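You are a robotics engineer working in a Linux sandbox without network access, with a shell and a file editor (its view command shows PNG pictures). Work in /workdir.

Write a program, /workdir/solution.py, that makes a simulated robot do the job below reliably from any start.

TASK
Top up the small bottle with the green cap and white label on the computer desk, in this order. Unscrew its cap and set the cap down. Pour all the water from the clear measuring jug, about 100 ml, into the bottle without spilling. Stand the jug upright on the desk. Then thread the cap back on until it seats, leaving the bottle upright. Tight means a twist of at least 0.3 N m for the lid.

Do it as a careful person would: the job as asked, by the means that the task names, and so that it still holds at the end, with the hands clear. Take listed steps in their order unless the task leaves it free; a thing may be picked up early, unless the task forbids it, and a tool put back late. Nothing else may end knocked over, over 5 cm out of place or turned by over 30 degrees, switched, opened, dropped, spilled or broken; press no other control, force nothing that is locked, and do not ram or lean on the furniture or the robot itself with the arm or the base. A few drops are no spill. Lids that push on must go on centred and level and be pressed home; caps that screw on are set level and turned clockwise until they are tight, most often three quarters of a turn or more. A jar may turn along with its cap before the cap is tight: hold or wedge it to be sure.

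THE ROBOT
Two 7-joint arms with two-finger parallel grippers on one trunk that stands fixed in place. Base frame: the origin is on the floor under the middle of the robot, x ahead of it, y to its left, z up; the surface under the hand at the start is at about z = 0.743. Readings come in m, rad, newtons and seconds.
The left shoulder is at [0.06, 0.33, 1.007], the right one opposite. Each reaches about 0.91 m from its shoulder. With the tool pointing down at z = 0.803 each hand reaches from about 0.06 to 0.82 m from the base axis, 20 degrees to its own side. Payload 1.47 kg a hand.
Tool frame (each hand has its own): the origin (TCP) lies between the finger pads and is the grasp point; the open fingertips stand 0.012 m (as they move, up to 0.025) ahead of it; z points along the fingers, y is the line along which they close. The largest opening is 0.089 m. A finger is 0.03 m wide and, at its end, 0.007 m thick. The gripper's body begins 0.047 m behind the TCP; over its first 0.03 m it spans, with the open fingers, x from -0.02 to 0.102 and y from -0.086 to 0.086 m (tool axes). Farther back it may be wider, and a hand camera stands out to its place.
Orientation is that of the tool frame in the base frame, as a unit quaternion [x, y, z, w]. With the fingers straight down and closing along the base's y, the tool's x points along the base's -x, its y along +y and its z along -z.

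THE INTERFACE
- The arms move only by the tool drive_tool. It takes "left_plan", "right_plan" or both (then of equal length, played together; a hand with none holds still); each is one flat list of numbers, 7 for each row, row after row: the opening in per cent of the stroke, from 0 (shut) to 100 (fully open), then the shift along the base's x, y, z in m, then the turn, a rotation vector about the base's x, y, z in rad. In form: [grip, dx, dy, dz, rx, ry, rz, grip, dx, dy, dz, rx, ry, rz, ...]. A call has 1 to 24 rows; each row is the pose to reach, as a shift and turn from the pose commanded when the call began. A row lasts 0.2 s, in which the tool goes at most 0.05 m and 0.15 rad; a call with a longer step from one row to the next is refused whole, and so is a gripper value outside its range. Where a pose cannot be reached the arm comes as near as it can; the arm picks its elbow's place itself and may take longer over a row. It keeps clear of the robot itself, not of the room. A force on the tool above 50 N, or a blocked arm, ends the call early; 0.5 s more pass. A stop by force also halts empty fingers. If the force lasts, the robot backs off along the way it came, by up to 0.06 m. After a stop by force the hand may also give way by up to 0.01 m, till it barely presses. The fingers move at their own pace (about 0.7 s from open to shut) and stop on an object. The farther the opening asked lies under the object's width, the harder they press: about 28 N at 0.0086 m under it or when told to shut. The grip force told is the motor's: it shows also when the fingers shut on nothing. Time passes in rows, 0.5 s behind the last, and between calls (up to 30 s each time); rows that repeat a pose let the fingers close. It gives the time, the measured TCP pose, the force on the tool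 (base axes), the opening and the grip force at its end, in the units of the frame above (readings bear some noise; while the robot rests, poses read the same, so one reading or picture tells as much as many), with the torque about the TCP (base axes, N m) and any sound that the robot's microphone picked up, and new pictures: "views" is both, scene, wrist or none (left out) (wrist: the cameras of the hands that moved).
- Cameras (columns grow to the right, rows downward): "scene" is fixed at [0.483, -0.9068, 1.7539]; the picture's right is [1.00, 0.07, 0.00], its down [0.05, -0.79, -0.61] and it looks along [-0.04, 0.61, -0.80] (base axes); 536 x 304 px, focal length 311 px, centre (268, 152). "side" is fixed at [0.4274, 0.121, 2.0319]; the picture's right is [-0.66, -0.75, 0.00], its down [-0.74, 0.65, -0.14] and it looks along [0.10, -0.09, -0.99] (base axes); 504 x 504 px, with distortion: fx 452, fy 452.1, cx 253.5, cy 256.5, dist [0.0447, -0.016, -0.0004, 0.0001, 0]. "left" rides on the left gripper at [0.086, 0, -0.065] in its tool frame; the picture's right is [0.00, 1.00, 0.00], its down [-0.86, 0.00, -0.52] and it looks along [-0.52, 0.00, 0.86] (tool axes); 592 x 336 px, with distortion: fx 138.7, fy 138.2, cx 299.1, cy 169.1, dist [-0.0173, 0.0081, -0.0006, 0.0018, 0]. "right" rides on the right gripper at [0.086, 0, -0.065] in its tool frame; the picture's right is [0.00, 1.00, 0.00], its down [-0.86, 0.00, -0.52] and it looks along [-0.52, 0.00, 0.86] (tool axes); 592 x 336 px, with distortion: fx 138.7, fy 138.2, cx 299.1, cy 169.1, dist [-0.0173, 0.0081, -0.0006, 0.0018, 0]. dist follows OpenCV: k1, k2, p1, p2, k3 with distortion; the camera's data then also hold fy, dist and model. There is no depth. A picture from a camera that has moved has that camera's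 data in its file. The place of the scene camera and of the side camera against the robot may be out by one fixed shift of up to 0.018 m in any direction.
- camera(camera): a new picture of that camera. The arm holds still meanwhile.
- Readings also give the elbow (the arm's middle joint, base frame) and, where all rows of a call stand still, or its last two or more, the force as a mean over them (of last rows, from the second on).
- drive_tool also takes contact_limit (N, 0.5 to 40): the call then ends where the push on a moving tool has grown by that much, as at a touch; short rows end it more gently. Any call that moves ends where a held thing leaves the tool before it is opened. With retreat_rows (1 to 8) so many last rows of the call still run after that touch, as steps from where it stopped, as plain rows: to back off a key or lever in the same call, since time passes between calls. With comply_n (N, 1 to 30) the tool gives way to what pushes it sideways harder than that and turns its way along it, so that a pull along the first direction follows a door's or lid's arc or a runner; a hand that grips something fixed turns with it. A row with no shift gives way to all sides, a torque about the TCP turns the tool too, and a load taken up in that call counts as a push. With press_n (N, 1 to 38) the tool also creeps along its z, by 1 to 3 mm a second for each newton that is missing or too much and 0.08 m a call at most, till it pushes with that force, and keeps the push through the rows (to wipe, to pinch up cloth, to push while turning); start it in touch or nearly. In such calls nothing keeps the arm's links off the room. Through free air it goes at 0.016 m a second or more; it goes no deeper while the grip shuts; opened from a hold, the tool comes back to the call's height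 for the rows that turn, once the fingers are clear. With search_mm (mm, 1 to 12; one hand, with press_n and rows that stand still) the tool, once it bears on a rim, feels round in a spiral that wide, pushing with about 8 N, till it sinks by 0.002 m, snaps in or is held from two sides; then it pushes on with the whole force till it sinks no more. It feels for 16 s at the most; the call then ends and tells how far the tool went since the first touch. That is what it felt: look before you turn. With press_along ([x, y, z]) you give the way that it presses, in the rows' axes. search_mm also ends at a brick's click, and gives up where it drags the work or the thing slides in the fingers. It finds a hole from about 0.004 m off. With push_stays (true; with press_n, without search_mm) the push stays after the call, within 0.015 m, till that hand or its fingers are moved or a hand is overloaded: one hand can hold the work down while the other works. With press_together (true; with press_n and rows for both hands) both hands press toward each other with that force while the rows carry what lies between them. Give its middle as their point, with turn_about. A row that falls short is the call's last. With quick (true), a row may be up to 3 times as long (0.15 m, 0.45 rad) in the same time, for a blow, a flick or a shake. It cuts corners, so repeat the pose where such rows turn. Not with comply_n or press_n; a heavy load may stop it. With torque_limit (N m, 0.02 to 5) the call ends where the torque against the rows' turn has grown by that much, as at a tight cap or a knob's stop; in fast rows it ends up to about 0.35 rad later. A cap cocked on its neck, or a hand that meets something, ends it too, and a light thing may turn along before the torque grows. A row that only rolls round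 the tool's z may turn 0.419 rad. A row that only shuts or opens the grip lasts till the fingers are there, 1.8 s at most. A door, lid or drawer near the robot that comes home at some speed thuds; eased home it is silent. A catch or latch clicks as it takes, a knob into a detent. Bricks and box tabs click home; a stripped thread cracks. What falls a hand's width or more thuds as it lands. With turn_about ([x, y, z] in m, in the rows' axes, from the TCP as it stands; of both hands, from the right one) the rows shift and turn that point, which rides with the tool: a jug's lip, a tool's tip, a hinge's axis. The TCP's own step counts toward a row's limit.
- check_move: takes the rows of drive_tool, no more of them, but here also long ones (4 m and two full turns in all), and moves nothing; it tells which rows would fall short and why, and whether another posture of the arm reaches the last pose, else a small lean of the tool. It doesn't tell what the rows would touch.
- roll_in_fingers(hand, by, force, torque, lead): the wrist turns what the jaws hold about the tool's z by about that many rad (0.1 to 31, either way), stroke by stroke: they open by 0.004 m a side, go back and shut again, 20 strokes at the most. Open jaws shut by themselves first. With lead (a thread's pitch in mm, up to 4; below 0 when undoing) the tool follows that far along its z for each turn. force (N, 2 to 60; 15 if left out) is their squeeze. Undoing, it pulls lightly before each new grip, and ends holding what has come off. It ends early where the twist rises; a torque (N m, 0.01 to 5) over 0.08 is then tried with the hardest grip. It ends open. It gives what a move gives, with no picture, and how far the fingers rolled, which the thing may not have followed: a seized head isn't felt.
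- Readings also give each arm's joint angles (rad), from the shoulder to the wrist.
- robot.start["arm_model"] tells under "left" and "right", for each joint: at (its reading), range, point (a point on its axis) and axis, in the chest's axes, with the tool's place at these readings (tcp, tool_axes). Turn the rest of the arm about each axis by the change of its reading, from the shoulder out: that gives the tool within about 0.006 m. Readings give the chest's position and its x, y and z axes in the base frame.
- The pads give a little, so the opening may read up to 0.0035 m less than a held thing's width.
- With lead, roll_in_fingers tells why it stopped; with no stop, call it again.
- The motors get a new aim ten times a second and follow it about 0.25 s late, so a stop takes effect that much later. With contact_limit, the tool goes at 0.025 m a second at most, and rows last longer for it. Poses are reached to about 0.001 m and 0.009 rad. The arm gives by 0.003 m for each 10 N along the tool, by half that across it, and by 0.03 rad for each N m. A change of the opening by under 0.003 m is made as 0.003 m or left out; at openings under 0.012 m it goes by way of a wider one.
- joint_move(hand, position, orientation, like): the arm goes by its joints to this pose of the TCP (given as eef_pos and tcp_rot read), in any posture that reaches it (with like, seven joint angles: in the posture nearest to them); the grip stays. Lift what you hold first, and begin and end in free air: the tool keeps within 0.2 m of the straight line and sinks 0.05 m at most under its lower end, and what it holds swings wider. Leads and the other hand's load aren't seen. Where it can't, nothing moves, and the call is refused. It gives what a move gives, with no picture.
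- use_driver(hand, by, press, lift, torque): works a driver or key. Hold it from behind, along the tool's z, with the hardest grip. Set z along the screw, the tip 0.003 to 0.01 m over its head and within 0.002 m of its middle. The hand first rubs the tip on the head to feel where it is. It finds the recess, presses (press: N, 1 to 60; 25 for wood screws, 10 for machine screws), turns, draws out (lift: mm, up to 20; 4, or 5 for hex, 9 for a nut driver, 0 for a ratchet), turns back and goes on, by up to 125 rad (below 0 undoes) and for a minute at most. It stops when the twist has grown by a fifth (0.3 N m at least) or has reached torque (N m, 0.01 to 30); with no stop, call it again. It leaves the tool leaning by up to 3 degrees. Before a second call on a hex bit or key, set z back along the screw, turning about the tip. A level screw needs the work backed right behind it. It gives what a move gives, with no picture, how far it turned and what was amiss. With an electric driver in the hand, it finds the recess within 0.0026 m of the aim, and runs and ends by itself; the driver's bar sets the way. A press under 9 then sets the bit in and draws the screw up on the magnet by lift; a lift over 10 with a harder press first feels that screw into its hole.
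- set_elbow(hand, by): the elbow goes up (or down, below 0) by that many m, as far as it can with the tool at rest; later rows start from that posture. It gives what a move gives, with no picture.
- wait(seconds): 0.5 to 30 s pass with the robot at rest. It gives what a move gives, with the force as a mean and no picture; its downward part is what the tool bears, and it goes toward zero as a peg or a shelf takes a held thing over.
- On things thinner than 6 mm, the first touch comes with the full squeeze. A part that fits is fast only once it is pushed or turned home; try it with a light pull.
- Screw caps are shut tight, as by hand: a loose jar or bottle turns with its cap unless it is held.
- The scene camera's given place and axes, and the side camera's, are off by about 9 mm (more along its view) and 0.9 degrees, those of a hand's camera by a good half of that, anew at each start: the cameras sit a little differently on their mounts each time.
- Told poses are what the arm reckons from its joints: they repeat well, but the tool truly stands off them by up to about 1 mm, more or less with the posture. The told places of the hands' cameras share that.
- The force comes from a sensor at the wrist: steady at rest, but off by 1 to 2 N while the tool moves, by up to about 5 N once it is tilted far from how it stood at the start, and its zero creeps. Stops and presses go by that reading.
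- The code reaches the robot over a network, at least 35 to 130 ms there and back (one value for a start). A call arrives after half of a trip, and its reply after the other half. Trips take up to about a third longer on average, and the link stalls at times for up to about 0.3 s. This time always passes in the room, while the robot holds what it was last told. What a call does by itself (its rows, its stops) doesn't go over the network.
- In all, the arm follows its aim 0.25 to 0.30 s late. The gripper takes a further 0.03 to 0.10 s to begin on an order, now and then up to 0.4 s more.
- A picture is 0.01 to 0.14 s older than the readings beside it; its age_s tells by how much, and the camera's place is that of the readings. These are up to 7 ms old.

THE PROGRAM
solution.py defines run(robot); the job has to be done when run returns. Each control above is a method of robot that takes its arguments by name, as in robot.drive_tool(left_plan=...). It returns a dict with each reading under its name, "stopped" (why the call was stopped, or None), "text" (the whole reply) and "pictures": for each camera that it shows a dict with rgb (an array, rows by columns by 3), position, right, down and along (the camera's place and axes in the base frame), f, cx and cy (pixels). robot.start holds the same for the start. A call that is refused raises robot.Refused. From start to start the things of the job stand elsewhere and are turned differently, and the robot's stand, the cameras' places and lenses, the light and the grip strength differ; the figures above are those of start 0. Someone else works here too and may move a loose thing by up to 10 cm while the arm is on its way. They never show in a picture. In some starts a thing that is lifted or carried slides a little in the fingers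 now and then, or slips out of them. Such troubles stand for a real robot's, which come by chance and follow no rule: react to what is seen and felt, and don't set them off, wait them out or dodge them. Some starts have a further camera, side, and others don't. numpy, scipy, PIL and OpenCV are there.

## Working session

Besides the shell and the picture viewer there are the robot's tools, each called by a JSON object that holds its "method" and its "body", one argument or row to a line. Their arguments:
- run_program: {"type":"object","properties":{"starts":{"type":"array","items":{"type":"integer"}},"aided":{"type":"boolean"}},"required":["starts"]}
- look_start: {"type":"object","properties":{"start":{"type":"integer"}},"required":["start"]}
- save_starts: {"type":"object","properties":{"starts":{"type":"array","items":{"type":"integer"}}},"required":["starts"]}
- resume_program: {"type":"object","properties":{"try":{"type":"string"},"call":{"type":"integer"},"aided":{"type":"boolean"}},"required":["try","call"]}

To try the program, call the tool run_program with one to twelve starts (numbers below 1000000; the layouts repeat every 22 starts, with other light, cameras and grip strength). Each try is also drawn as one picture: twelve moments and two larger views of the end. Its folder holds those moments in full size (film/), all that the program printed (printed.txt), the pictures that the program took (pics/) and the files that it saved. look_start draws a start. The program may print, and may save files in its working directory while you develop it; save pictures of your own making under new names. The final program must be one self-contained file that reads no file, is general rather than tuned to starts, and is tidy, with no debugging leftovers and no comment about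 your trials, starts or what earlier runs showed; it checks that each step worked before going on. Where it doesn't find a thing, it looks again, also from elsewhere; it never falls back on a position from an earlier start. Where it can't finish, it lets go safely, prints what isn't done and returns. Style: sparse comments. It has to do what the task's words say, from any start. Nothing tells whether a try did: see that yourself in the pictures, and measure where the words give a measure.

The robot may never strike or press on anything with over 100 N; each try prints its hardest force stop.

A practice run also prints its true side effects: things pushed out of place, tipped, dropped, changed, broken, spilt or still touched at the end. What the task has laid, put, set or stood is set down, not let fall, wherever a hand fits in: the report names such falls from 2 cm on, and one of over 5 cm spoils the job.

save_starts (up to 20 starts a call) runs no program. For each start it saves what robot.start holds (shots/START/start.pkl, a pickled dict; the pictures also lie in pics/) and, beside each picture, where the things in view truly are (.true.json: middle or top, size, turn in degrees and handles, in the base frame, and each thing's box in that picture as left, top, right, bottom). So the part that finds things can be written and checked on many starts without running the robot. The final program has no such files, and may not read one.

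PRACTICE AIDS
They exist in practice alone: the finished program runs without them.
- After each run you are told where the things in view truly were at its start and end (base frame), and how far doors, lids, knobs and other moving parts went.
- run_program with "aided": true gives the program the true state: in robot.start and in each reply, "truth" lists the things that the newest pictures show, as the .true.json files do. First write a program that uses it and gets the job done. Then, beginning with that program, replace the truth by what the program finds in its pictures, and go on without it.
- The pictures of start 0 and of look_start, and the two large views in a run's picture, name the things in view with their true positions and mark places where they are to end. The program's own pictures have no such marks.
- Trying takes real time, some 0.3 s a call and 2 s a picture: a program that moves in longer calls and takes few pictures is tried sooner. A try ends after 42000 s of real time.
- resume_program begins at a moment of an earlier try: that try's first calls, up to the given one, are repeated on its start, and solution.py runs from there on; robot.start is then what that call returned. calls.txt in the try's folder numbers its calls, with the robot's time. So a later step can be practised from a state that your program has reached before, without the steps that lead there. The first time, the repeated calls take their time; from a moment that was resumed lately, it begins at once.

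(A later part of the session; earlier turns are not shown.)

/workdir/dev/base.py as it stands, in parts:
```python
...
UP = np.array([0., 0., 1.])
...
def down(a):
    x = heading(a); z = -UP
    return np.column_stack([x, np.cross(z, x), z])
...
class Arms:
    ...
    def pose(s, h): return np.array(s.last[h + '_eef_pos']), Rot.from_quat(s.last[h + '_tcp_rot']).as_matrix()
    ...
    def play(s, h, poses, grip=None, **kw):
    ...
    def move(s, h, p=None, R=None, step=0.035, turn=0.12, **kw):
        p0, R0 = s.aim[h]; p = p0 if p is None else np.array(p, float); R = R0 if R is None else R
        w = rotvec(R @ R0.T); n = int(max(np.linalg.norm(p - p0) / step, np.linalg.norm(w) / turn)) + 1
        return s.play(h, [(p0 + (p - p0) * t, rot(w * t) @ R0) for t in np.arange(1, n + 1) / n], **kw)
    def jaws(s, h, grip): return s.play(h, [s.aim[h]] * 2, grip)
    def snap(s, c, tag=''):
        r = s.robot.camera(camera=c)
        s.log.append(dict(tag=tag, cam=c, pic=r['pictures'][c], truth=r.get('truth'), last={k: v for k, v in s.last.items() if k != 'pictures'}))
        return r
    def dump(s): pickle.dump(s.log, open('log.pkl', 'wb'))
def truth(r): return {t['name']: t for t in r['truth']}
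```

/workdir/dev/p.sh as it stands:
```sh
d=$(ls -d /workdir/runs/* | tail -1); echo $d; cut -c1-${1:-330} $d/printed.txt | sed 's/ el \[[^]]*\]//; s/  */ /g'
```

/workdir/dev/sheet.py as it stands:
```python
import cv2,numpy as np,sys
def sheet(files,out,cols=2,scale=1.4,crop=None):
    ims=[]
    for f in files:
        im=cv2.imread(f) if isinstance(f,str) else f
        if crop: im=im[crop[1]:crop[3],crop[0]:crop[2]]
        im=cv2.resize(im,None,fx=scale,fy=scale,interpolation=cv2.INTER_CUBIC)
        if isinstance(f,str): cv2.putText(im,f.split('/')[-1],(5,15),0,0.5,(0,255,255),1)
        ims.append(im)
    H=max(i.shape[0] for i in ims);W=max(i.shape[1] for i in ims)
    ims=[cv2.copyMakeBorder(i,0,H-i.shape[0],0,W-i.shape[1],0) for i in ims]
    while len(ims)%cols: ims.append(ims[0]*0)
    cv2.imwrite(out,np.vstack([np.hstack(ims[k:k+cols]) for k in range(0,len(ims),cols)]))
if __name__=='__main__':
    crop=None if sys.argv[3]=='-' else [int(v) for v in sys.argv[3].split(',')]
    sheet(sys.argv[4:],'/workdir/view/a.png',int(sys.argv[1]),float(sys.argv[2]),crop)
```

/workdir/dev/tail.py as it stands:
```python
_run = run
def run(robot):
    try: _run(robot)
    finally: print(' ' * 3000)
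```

View /workdir/view/a.png

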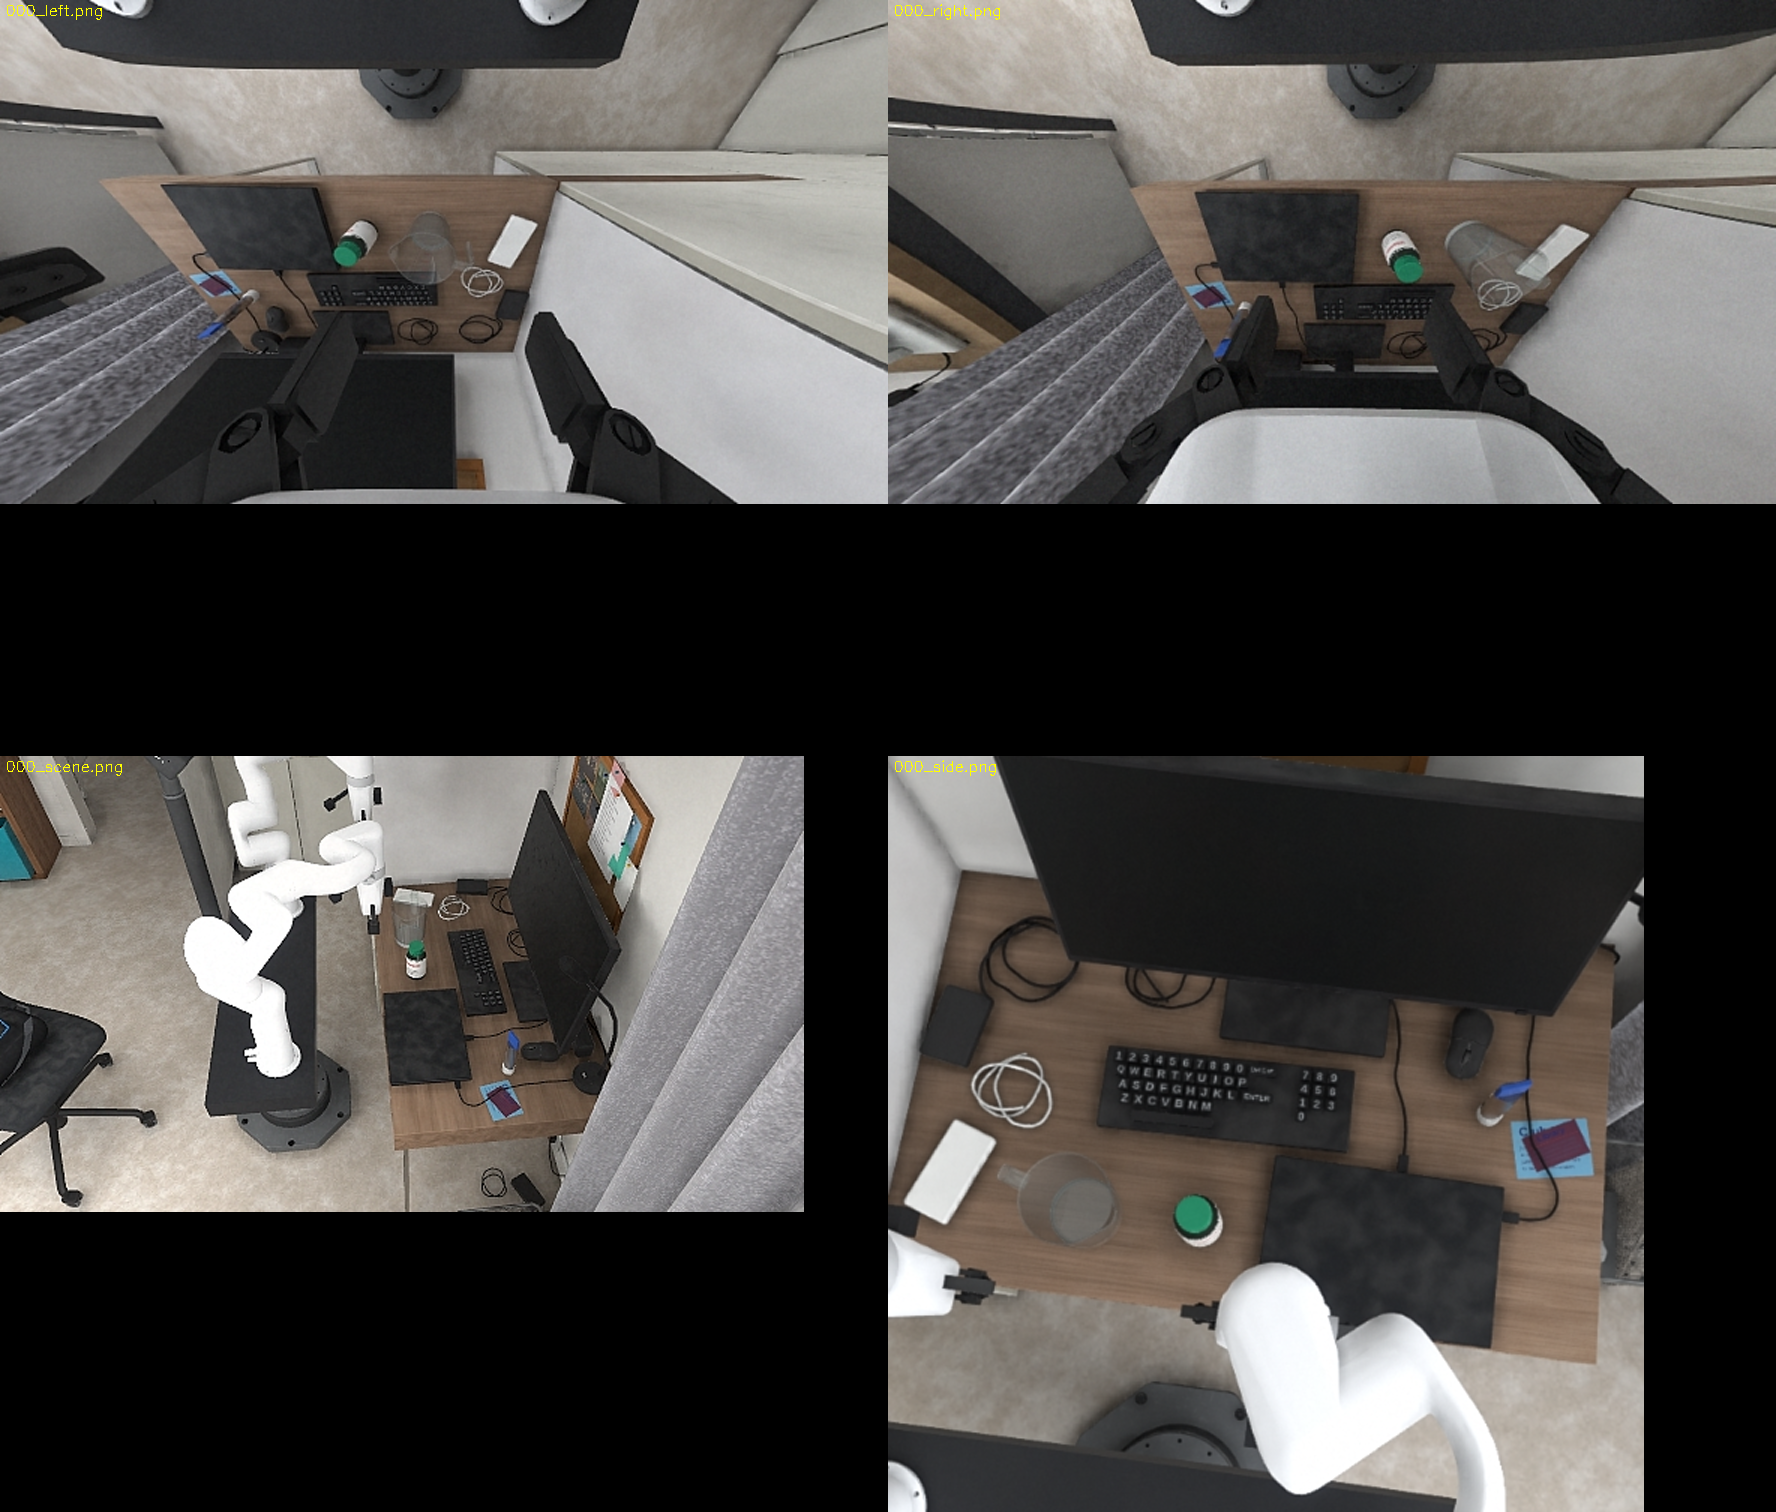

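```bash
cd /workdir && P=runs/005_start5/pics; python3 dev/sheet.py 2 1.3 - $P/004_left.png $P/007_left.png $P/020_left.png $P/023_left.png $P/027_left.png $P/030_left.png
```

```text
(no output)
```

View /workdir/view/a.png

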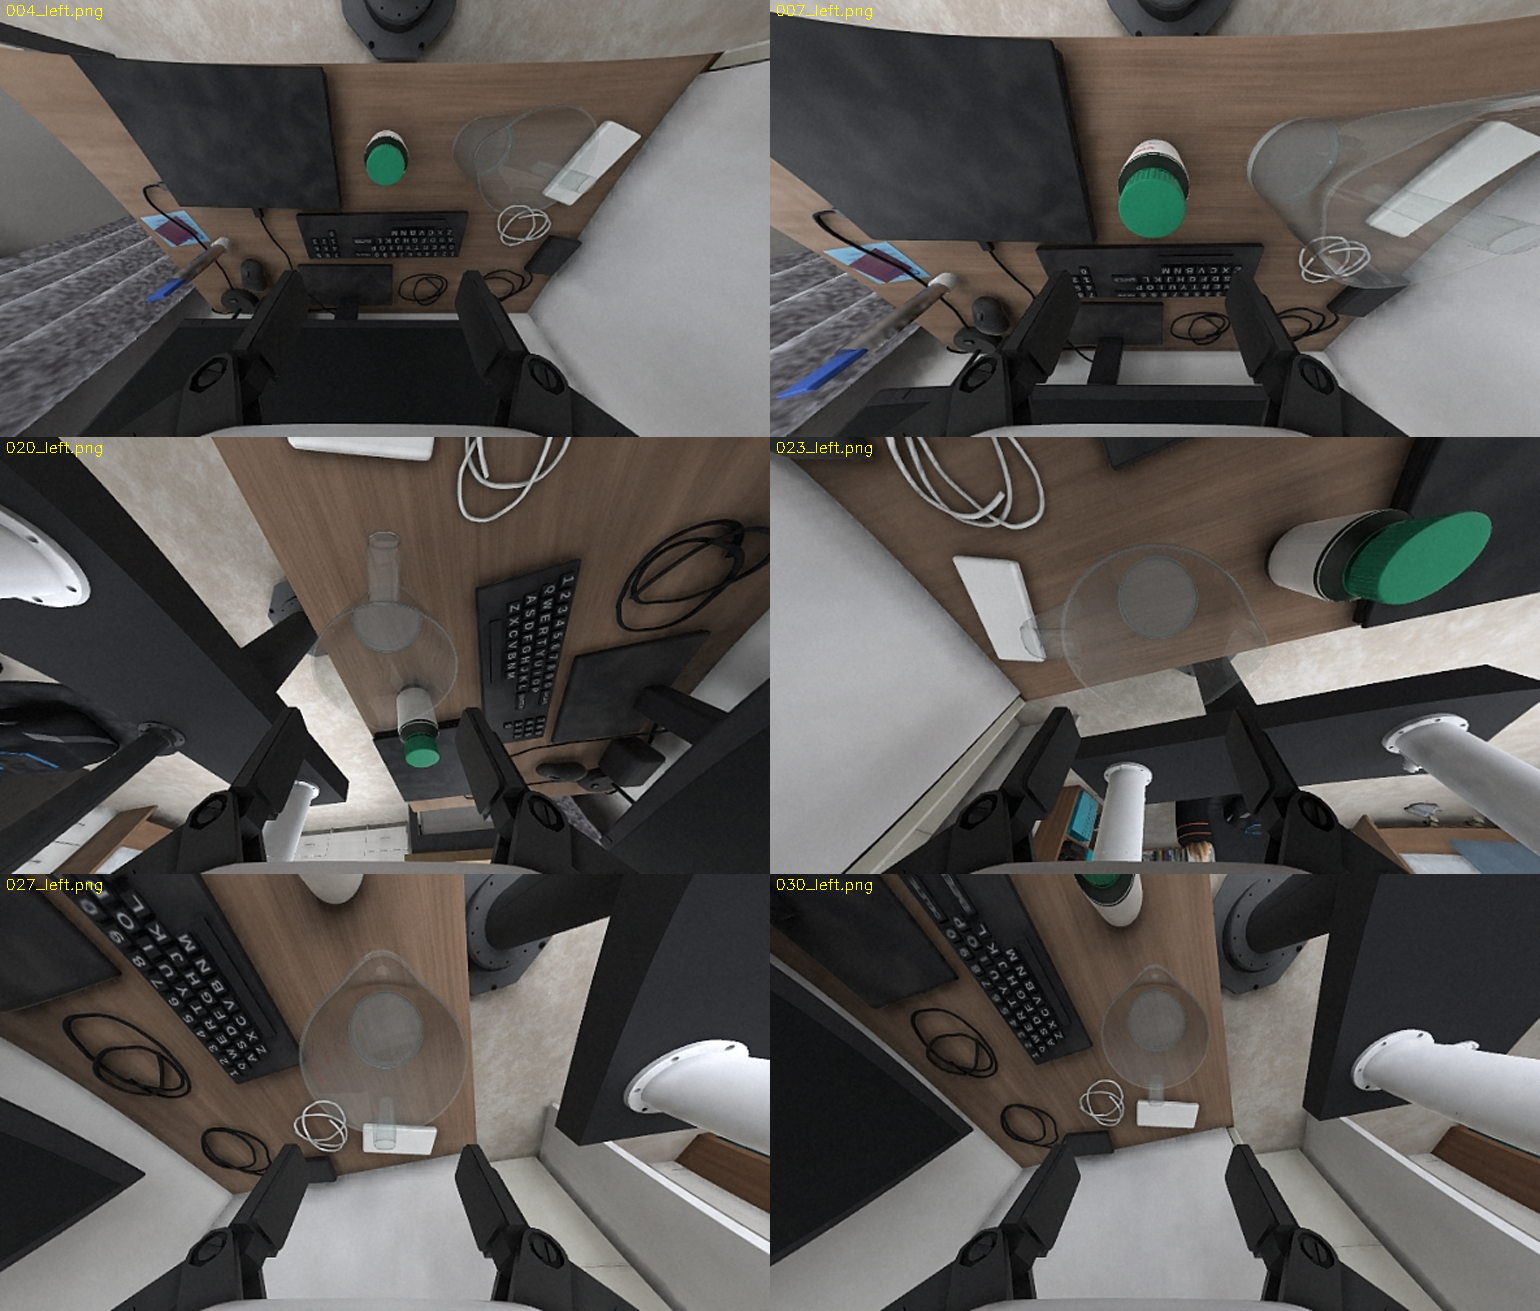

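```bash
cd /workdir && sed -n 55,70p runs/006_start5/calls.txt | cut -c1-200; sh -c 'cut -c1-250 runs/006_start5/printed.txt | head -14'; python3 -c "
import pickle
s=pickle.load(open('shots/0/start.pkl','rb'));print(s['arm_model']['left']['range']);print(s['text'][:1500])"
cat > dev/e8.py <<'EOF'
def extra(r): print('   >>', [l for l in r['text'].split('\n') if not l.startswith(('left_', 'right_', 'chest', 'time', 'right j'))])
def run(robot):
    A = Arms(robot); A.grip['left'] = 65
    def lid(tag):
        T = truth(robot.check_move(left_plan=[A.grip['left'], 0, 0, 0, 0, 0, 0])); t = T.get('lid', {}); b = T.get('vitamin bottle', {}); r = A.last
        print(tag, r['time_s'], 'p', r['left_eef_pos'], 'hd', round(np.degrees(np.arctan2(*A.pose('left')[1][1::-1, 0])), 1), 'F', r['left_contact_force'], 'M', r['left_moment'], 'w', r['left_width'], 'RF', r['right_contact_force'], r['right_moment'], t.get('centre'), t.get('yaw'), t.get('tilt'), b.get('yaw'), r['stopped'], r.get('sound'))
    try:
        spot = np.array([.575, .04, .767]); top = np.array([.4886, -.0388, .874])
        A.snap('left')
        A.move('left', spot + UP * .03); A.move('left', spot, contact_limit=4); A.jaws('left', 0); lid('grip')
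        A.move('left', spot + UP * .17); A.snap('left', 'inhand')
        A.move('left', top + UP * .05, down(np.radians(135))); A.snap('left', 'over'); A.snap('right', 'over'); lid('over')
        A.move('left', top + UP * .025); lid('near')
        A.move('left', top - UP * .003, step=.0012, contact_limit=2.5); lid('touch'); A.snap('right', 'touch')
        for k in range(7):
            p = A.aim['left'][0]
            A.move('left', None, down(np.radians(45)), turn=.1, press_n=4, torque_limit=.5); lid('turn'); extra(A.last)
            stop = A.last['stopped']
            A.aim['left'] = A.pose('left')
            A.play('left', [A.aim['left']] * 2); lid('rest')
            if stop: break
            A.jaws('left', 62); lid('open')
            A.move('left', [*top[:2], A.aim['left'][0][2]], down(np.radians(135)), turn=.14); A.jaws('left', 0); lid('shut')
        A.snap('right', 'end')
        A.jaws('left', 62); lid('open')
        A.move('left', top + UP * .08)
    finally:
        A.dump()
EOF
cat dev/base.py dev/e8.py dev/tail.py > solution.py
```

```text
55 88.4 s drive_tool
56 93.0 s drive_tool
57 99.7 s drive_tool
58 104.4 s drive_tool
59 105.6 s drive_tool
60 107.5 s drive_tool
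61 108.5 s drive_tool
62 108.6 s camera
63 112.1 s drive_tool
64 113.3 s drive_tool
65 114.4 s drive_tool
66 114.5 s camera
67 118.3 s drive_tool
68 118.4 s camera
69 119.9 s drive_tool
70 121.1 s drive_tool
touch right t 7.7 p [ 0.4874 -0.1593  0.8104] err [0. 0. 0.] [0. 0. 0.] F [-1.6, -0.5, -0.2] M [0.14, -0.03, -0.29] w 0.0888 0.1 q [0.084, 0.688, -0.265, 2.135, 1.475, 1.672, -2.826] el [0.2862, -0.325, 1.2008] STOP stopped in row 13 (right hand): th
   >> ["right joints allow a turn about the tool's z of: [5.76, -0.175]", "stopped in row 13 (right hand): the force on the tool changed by as much as was asked; the commanded pose now lies on the row's line, as far along as the tool got"]
up right t 8.5 p [ 0.4885 -0.1587  0.812 ] err [0.5 0.3 0. ] [0.0602 0.06   0.0543] F [-1.3, -0.7, -1.0] M [0.22, -0.04, -0.27] w 0.0888 0.0 q [0.084, 0.686, -0.265, 2.133, 1.477, 1.674, -2.822] el [0.2849, -0.3251, 1.2019]  
lvl right t 14.1 p [ 0.4889 -0.0386  0.8119] err [ 0.9  0.4 -0.1] [0.1145 0.0057 0.1144] F [-1.4, -0.7, -1.1] M [0.23, -0.05, -0.29] w 0.0888 0.0 q [0.23, 0.665, -0.106, 2.147, 1.698, 1.491, -2.8] el [0.2772, -0.2849, 1.206]  
0 0.00575 -0.03 -1.83 [-0.01, -0.02, -0.04] [0.851, 0.872] 50.0 [0.744, 0.867] [-5.3, 0.69, 1.0] [0.488, -0.0386, 0.8759]
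1 0.0065 -0.06 -2.04 [-0.03, -0.07, -0.04] [0.852, 0.873] 139.0 [0.744, 0.867] [-5.0, -0.58, 0.56] [0.4882, -0.0388, 0.8766]
2 0.0072499999999999995 -0.02 -0.81 [-0.01, -0.11, -0.04] [0.853, 0.873] -130.0 [0.743, 0.867] [-4.5, -0.44, -0.53] [0.4883, -0.0391, 0.8772]
3 0.008 -0.06 -0.69 [-0.02, -0.09, 0.0] [0.855, 0.875] -41.0 [0.743, 0.866] [-4.48, -0.08, -0.96] [0.488, -0.0389, 0.8787]
lift left t 81.8 p [ 0.4879 -0.0386  0.9294] err [-0.1  0.4  0.4] [-0.2994 -0.124  -0.0282] F [-0.1, 0.0, -0.3] M [0.0, -0.01, 0.01] w 0.0451 27.8 q [1.712, 1.0, -1.513, 1.635, 1.007, 1.484, 2.473] el [0.0769, 0.0771, 1.163]  
over left t 88.4 p [0.4204 0.0395 0.9334] err [ 0.4 -0.5  0.4] [ 0.062  -0.1497  0.2273] F [-0.2, 0.1, 0.0] M [-0.01, -0.03, 0.01] w 0.0451 28.2 q [2.047, 0.977, -1.752, 2.049, 0.963, 1.442, 2.342] el [-0.0031, 0.0949, 1.1789]  
set left t 104.4 p [0.5752 0.0393 0.767 ] err [0. 0. 0.] [0. 0. 0.] F [0.1, 0.1, 0.6] M [-0.04, -0.01, 0.01] w 0.0451 27.3 q [1.236, 0.937, -0.922, 1.656, 0.862, 1.004, 0.016] el [0.183, 0.1029, 1.155] STOP stopped in row 20 (left hand): the force on
   >> ["left joints allow a turn about the tool's z of: [4.014, -3.142]", "stopped in row 20 (left hand): the force on the tool changed by as much as was asked; the commanded pose now lies on the row's line, as far along as the tool got"]
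set left t 105.6 p [0.5752 0.0393 0.767 ] err [0. 0. 0.] [0. 0. 0.] F [0.0, 0.2, 0.1] M [-0.03, 0.0, 0.01] w 0.0585 0.0 q [1.236, 0.937, -0.922, 1.656, 0.862, 1.004, 0.016] el [0.183, 0.1029, 1.155]  
down left t 118.3 p [0.5077 0.2103 0.865 ] err [-0.4215  1.1279  0.    ] [ 0.1605 -0.0226 -0.2602] F [0.0, 0.2, 0.2] M [-0.01, 0.0, 0.02] w 0.0585 0.0 q [1.339, 0.255, -1.108, 2.206, 0.307, 0.843, -1.819] el [0.1281, 0.2471, 1.2849]  
[[-3.05433, 3.05433], [-2.02458, 2.05949], [-3.05433, 3.05433], [-0.05236, 3.15905], [-3.05433, 3.05433], [-1.65806, 3.10669], [-3.05433, 3.05433]]
time_s: 0.0
left_eef_pos: [0.3559, 0.1625, 1.109]
left_tcp_rot: [0.0, 1.0, 0.0, 0.0]
left_contact_force: [0.0, 0.0, 0.0]
left_moment: [0.0, 0.0, 0.0]
left_width: 0.0888
left_grasp_force: 0.1
left_joint angles: [1.094, -0.513, -0.419, 2.065, -0.201, 1.552, -2.414]
left_elbow: [0.032, 0.43, 1.2859]
right_eef_pos: [0.3533, -0.1685, 1.1706]
right_tcp_rot: [-0.001, 1.0, -0.002, -0.001]
right_contact_force: [0.0, 0.0, 0.0]
right_moment: [0.0, 0.0, 0.0]
right_width: 0.0888
right_grasp_force: 0.1
right_joint angles: [1.222, -0.494, -0.48, 1.847, -0.225, 1.738, -2.389]
right_elbow: [0.0491, -0.4301, 1.287]
chest position: [0.0001, -0.0001, 1.0068]
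chest axes: [[1.0, 0.0, 0.0], [0.0, 1.0, 0.0], [0.0, 0.0, 1.0]]
```

{"method": "resume_program", "body": {
  "try": "006_start5",
  "call": 65,
  "aided": true
}}

```text
start 5: the program ran to its end; ended at 138 s after 24 calls; force stops 1, the hardest at 66 N; side effects: vitamins is still touched; picture: runs/014_start5/film.png
truly, at the start (base frame, m): vitamin bottle middle [0.488, -0.039, 0.804], turned -39.0 degrees; measuring jug middle [0.488, 0.139, 0.815], turned 74.0 degrees; desk top top [0.67, -0.09, 0.743], turned 0.0 degrees; lid middle [0.488, -0.039, 0.859], turned -39.0 degrees; laptop lid middle [0.485, -0.295, 0.761], turned to -0.0 degrees (shut 0.0, open 112.0); laptop middle [0.488, -0.295, 0.749], turned -91.0 degrees
truly, at the end (base frame, m): vitamin bottle middle [0.489, -0.039, 0.805], turned -42.0 degrees; measuring jug middle [0.508, 0.104, 0.815], turned 13.0 degrees; desk top top [0.67, -0.09, 0.743], turned 0.0 degrees; lid middle [0.577, 0.04, 0.753], turned -176.0 degrees; computer space key middle [0.635, 0.024, 0.76], slid to -0.0 (shut 0.0, open 0.003); computer m key middle [0.66, -0.023, 0.76], slid to -0.0 (shut 0.0, open 0.003); computer n key middle [0.659, -0.003, 0.76], slid to -0.0 (shut 0.0, open 0.003); computer b key middle [0.659, 0.017, 0.76], slid to -0.0 (shut 0.0, open 0.003); computer v key middle [0.658, 0.037, 0.76], slid to -0.0 (shut 0.0, open 0.003); computer k key middle [0.681, -0.037, 0.76], slid to -0.0 (shut 0.0, open 0.003); computer keyboard middle [0.678, -0.05, 0.75], turned -89.0 degrees; computer j key middle [0.68, -0.017, 0.76], slid to -0.0 (shut 0.0, open 0.003); computer l key middle [0.681, -0.057, 0.76], slid to -0.0 (shut 0.0, open 0.003); computer c key middle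 [0.658, 0.057, 0.76], slid to -0.0 (shut 0.0, open 0.003); computer h key middle [0.68, 0.003, 0.76], slid to -0.0 (shut 0.0, open 0.003); computer g key middle [0.68, 0.023, 0.76], slid to -0.0 (shut 0.0, open 0.003)
truly, parts that move: laptop lid turns from 0 (shut) to 112 (open) degrees: -0 at the start, -0 to -0 on the way, -0 at the end; computer space key slides from 0 (shut) to 3 (open) mm: -0 at the start, -0 to -0 on the way, -0 at the end; computer m key slides from 0 (shut) to 3 (open) mm: -0 at the start, -0 to -0 on the way, -0 at the end; computer n key slides from 0 (shut) to 3 (open) mm: -0 at the start, -0 to -0 on the way, -0 at the end; computer b key slides from 0 (shut) to 3 (open) mm: -0 at the start, -0 to -0 on the way, -0 at the end; computer v key slides from 0 (shut) to 3 (open) mm: -0 at the start, -0 to -0 on the way, -0 at the end; computer k key slides from 0 (shut) to 3 (open) mm: -0 at the start, -0 to -0 on the way, -0 at the end; computer j key slides from 0 (shut) to 3 (open) mm: -0 at the start, -0 to -0 on the way, -0 at the end
```

```bash
cd /workdir; sh dev/p.sh 420
```

```text
/workdir/runs/014_start5
grip 119.1 p [0.5501, 0.1135, 0.8731] hd -106.5 F [0.8, -0.3, 0.4] M [0.02, -0.15, 0.02] w 0.0392 RF [-1.6, -0.7, -1.4] [0.27, -0.05, -0.32] [0.577, 0.04, 0.753] -176.0 0 -41.0 stopped in row 1 (left hand): the held thing left the tool; the commanded pose is now the measured one None
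over 124.8 p [0.4885, -0.0395, 0.9248] hd 135.0 F [-0.2, 0.1, -0.3] M [-0.02, -0.02, 0.0] w 0.0352 RF [-1.6, -0.7, -1.4] [0.26, -0.05, -0.33] [0.577, 0.04, 0.753] -176.0 0 -41.0 None None
near 125.9 p [0.4883, -0.0392, 0.9001] hd 135.1 F [-0.3, 0.1, 0.2] M [-0.02, -0.03, 0.0] w 0.0352 RF [-1.7, -0.6, -1.4] [0.27, -0.05, -0.34] [0.577, 0.04, 0.753] -176.0 0 -41.0 None None
touch 131.4 p [0.4892, -0.0387, 0.8709] hd 135.2 F [0.1, 0.3, 0.2] M [-0.01, 0.0, 0.01] w 0.0355 RF [-1.8, -0.8, -1.4] [0.28, -0.06, -0.33] [0.577, 0.04, 0.753] -176.0 0 -41.0 None None
turn 133.4 p [0.4874, -0.0396, 0.8677] hd 108.3 F [0.3, -0.2, -0.1] M [-0.01, 0.0, 0.0] w 0.0359 RF [-1.8, -0.4, -1.1] [0.21, -0.06, -0.31] [0.577, 0.04, 0.753] -176.0 0 -41.0 stopped in row 7 (left hand): the arm was blocked; the commanded pose is now the measured one None
 >> ['left hand out of reach, approached as far as the arm can: row 6 (row 6: joint 7 at its end (1 is at the shoulder); short by 0.0 m and 0.017 rad)', "left joints allow a turn about the tool's z of: [0.0, -6.283]", 'the left forearm leant on something, up to 180 N', 'stops so far: 2, the hardest at 66 N', 'stopped in row 7 (left hand): the arm was blocked; the commanded pose is now the measured one']
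rest 134.6 p [0.4871, -0.04, 0.8675] hd 108.3 F [0.3, 0.6, 0.3] M [-0.02, 0.01, 0.0] w 0.0359 RF [-1.5, -1.1, -1.1] [0.24, -0.08, -0.31] [0.577, 0.04, 0.753] -176.0 0 -41.0 None None
open 136.5 p [0.4904, -0.0393, 0.872] hd 108.6 F [3.2, 1.6, 7.1] M [-0.01, -0.01, -0.04] w 0.0533 RF [-6.7, -2.5, 1.6] [0.08, 0.02, -0.31] [0.577, 0.04, 0.753] -176.0 0 -42.0 None None
 
```

```bash
cd /workdir && python3 - <<'EOF'
s=open('dev/e8.py').read()
s=s.replace("        A.snap('left')\n","        A.move('left', [.5, .15, .96], down(np.radians(300))); A.move('left', [.575, .04, .96], down(0)); A.snap('left', 'oncap')\n")
open('dev/e8.py','w').write(s)
EOF
cat dev/base.py dev/e8.py dev/tail.py > solution.py
```

```text
(no output)
```

{"method": "resume_program", "body": {
  "try": "006_start5",
  "call": 65,
  "aided": true
}}

```text
start 5: the program ran to its end; ended at 177 s after 53 calls; force stops 0; side effects: vitamins is still touched; picture: runs/015_start5/film.png
truly, at the start (base frame, m): vitamin bottle middle [0.488, -0.039, 0.804], turned -39.0 degrees; measuring jug middle [0.488, 0.139, 0.815], turned 74.0 degrees; desk top top [0.67, -0.09, 0.743], turned 0.0 degrees; lid middle [0.488, -0.039, 0.859], turned -39.0 degrees; laptop lid middle [0.485, -0.295, 0.761], turned to -0.0 degrees (shut 0.0, open 112.0); laptop middle [0.488, -0.295, 0.749], turned -91.0 degrees
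truly, at the end (base frame, m): vitamin bottle middle [0.489, -0.039, 0.805], turned -42.0 degrees; measuring jug middle [0.488, 0.139, 0.815], turned 74.0 degrees; desk top top [0.67, -0.09, 0.743], turned 0.0 degrees; lid middle [0.489, -0.039, 0.86], turned 12.0 degrees; computer space key middle [0.635, 0.024, 0.76], slid to -0.0 (shut 0.0, open 0.003); computer m key middle [0.66, -0.023, 0.76], slid to -0.0 (shut 0.0, open 0.003); computer n key middle [0.659, -0.003, 0.76], slid to -0.0 (shut 0.0, open 0.003); computer b key middle [0.659, 0.017, 0.76], slid to -0.0 (shut 0.0, open 0.003); computer v key middle [0.658, 0.037, 0.76], slid to -0.0 (shut 0.0, open 0.003); computer k key middle [0.681, -0.037, 0.76], slid to -0.0 (shut 0.0, open 0.003); computer keyboard middle [0.678, -0.05, 0.75], turned -89.0 degrees; computer j key middle [0.68, -0.017, 0.76], slid to -0.0 (shut 0.0, open 0.003); computer l key middle [0.681, -0.057, 0.76], slid to -0.0 (shut 0.0, open 0.003); computer c key middle [0.658, 0.057, 0.76], slid to -0.0 (shut 0.0, open 0.003); computer h key middle [0.68, 0.003, 0.76], slid to -0.0 (shut 0.0, open 0.003); computer g key middle [0.68, 0.023, 0.76], slid to -0.0 (shut 0.0, open 0.003)
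truly, parts that move: laptop lid turns from 0 (shut) to 112 (open) degrees: -0 at the start, -0 to -0 on the way, -0 at the end; computer space key slides from 0 (shut) to 3 (open) mm: -0 at the start, -0 to -0 on the way, -0 at the end; computer m key slides from 0 (shut) to 3 (open) mm: -0 at the start, -0 to -0 on the way, -0 at the end; computer n key slides from 0 (shut) to 3 (open) mm: -0 at the start, -0 to -0 on the way, -0 at the end; computer b key slides from 0 (shut) to 3 (open) mm: -0 at the start, -0 to -0 on the way, -0 at the end; computer v key slides from 0 (shut) to 3 (open) mm: -0 at the start, -0 to -0 on the way, -0 at the end; computer k key slides from 0 (shut) to 3 (open) mm: -0 at the start, -0 to -0 on the way, -0 at the end; computer j key slides from 0 (shut) to 3 (open) mm: -0 at the start, -0 to -0 on the way, -0 at the end
```

```bash
cd /workdir; sh dev/p.sh 420
```

```text
/workdir/runs/015_start5
grip 124.2 p [0.5753, 0.0403, 0.7676] hd -0.3 F [0.0, 0.2, 0.0] M [-0.02, 0.0, 0.01] w 0.0451 RF [-1.7, -0.6, -1.3] [0.24, -0.05, -0.33] [0.577, 0.04, 0.753] -176.0 0 -41.0 None None
over 130.7 p [0.4892, -0.0385, 0.9242] hd 134.6 F [0.2, 0.1, -0.2] M [0.0, 0.02, 0.0] w 0.0451 RF [-1.6, -0.4, -1.5] [0.27, -0.05, -0.33] [0.488, -0.038, 0.909] -41.0 0 -41.0 None None
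near 131.8 p [0.4895, -0.0383, 0.8998] hd 134.5 F [0.2, -0.1, -0.3] M [0.02, 0.03, 0.0] w 0.0451 RF [-1.6, -0.5, -1.4] [0.26, -0.05, -0.33] [0.488, -0.037, 0.885] -41.0 0 -41.0 None None
touch 134.5 p [0.4889, -0.039, 0.8907] hd 134.5 F [0.1, 0.2, 0.3] M [-0.01, 0.01, 0.0] w 0.0451 RF [-1.8, -0.6, -1.4] [0.27, -0.05, -0.35] [0.488, -0.038, 0.876] -41.0 0 -41.0 stopped in row 10 (left hand): the force on the tool changed by as much as was asked; the commanded pose now lies on the row's line, as far along as the tool got None
turn 138.6 p [0.4882, -0.0393, 0.8769] hd 45.0 F [-1.3, -0.9, 3.4] M [-0.37, 0.04, 0.05] w 0.0451 RF [0.0, 0.7, -1.4] [0.62, 0.01, -0.36] [0.489, -0.038, 0.862] -130.0 0 -41.0 None None
 >> ["left joints allow a turn about the tool's z of: [4.538, -2.269]"]
rest 139.7 p [0.4882, -0.0393, 0.8769] hd 45.0 F [-1.6, -1.7, 3.5] M [-0.17, 0.07, 0.03] w 0.0451 RF [0.5, 0.9, -1.2] [0.23, -0.05, -0.35] [0.489, -0.038, 0.862] -130.0 0 -41.0 None None
open 141.8 p [0.488, -0.0392, 0.8769] hd 45.0 F [0.2, 0.0, -0.2] M [0.0, 0.03, 0.01] w 0.0551 RF [-1.8, -0.5, -1.1] [0.29, -0.05, -0.33] [0.489, -0.039, 0.862] -130.0 0 -41.0 None None
shut 146.8 p [0.4894, -0.0386, 0.8751] hd 135.0 F [-0.5, -0.2, -0.2] M [-0.04, 0.03, 0.01] w 0.0455 RF [-1.3, 0.2, -1.1] [0.26, -0.04, -0.36] [0.489, -0.038, 0.862] -131.0 0 -41.0 None None
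turn 150.7 p [0.4892, -0.0392, 0.8742] hd 45.5 F [-3.1, 0.9, 5.1] M [-0.37, 0.04, 0.05] w 0.0455 RF [1.2, -0.9, -1.3] [0.65, 0.05, -0.35] [0.489, -0.039, 0.861] 140.0 0 -41.0 None None
 >> ["left joints allow a turn about the tool's z of: [4.538, -2.094]"]
rest 152.0 p [0.4892, -0.0392, 0.8742] hd 45.4 F [-2.5, 1.1, 4.7] M [-0.42, 0.0, 0.03] w 0.0455 RF [0.7, -1.1, -1.4] [0.72, 0.1, -0.32] [0.489, -0.039, 0.861] 140.0 0 -41.0 None None
open 154.2 p [0.4889, -0.039, 0.8742] hd 45.4 F [0.0, 0.2, -0.4] M [-0.04, 0.0, 0.01] w 0.0555 RF [-1.9, -0.5, -1.4] [0.27, -0.05, -0.33] [0.489, -0.039, 0.861] 140.0 0 -41.0 None None
shut 158.5 p [0.4885, -0.0381, 0.872] hd 134.9 F [-0.3, -0.8, -0.5] M [-0.05, 0.0, 0.02] w 0.0451 RF [-1.3, 0.5, -1.4] [0.24, -0.05, -0.32] [0.489, -0.038, 0.861] 140.0 0 -41.0 None None
turn 162.5 p [0.4889, -0.0386, 0.8707] hd 44.8 F [0.2, -1.2, 2.5] M [-0.17, -0.01, 0.05] w 0.0451 RF [-2.7, -0.1, -0.7] [0.37, -0.14, -0.41] [0.489, -0.039, 0.86] 50.0 0 -41.0 None None
 >> ["left joints allow a turn about the tool's z of: [4.538, -2.269]"]
rest 163.6 p [0.489, -0.0386, 0.8707] hd 44.8 F [0.3, -1.9, 2.3] M [-0.09, -0.02, 0.02] w 0.0451 RF [-1.8, 0.0, -0.8] [0.16, -0.17, -0.31] [0.489, -0.039, 0.86] 50.0 0 -41.0 None None
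open 165.3 p [0.4891, -0.0385, 0.8708] hd 44.8 F [0.0, 0.1, -0.5] M [-0.01, -0.01, 0.01] w 0.0551 RF [-1.7, -1.0, -1.4] [0.27, -0.07, -0.35] [0.489, -0.039, 0.86] 50.0 0 -41.0 None None
shut 170.3 p [0.4884, -0.0382, 0.8687] hd 135.0 F [0.0, -0.3, -0.4] M [-0.04, 0.0, 0.0] w 0.0451 RF [-1.9, -0.5, -1.4] [0.26, -0.06, -0.36] [0.489, -0.039, 0.86] 50.0 0 -41.0 None None
turn 172.8 p [0.4884, -0.0384, 0.8682] hd 98.0 F [-0.6, 0.5, -0.1] M [-0.02, 0.02, -0.34] w 0.0451 RF [-1.2, -1.0, -1.5] [0.29, -0.04, -0.03] [0.489, -0.039, 0.86] 13.0 0 -42.0 stopped in row 8 (left hand): the torque grew by the amount asked; the commanded pose is now the measured one None
 >> ["left joints allow a turn about the tool's z of: [5.411, -1.222]", 'stopped in row 8 (left hand): the torque grew by the amount asked; the commanded pose is now the measured one']
rest 174.0 p [0.4888, -0.0385, 0.8682] hd 98.1 F [-1.3, 0.8, -0.3] M [-0.05, 0.02, -0.44] w 0.0451 RF [-0.5, -1.4, -1.6] [0.32, -0.02, 0.11] [0.489, -0.039, 0.86] 13.0 0 -42.0 None None
open 175.4 p [0.4888, -0.0385, 0.8682] hd 99.1 F [-0.2, 0.2, -0.4] M [-0.03, -0.03, 0.01] w 0.0551 RF [-2.1, -0.7, -1.5] [0.29, -0.06, -0.37] [0.489, -0.039, 0.86] 12.0 0 -42.0 None None
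 
```

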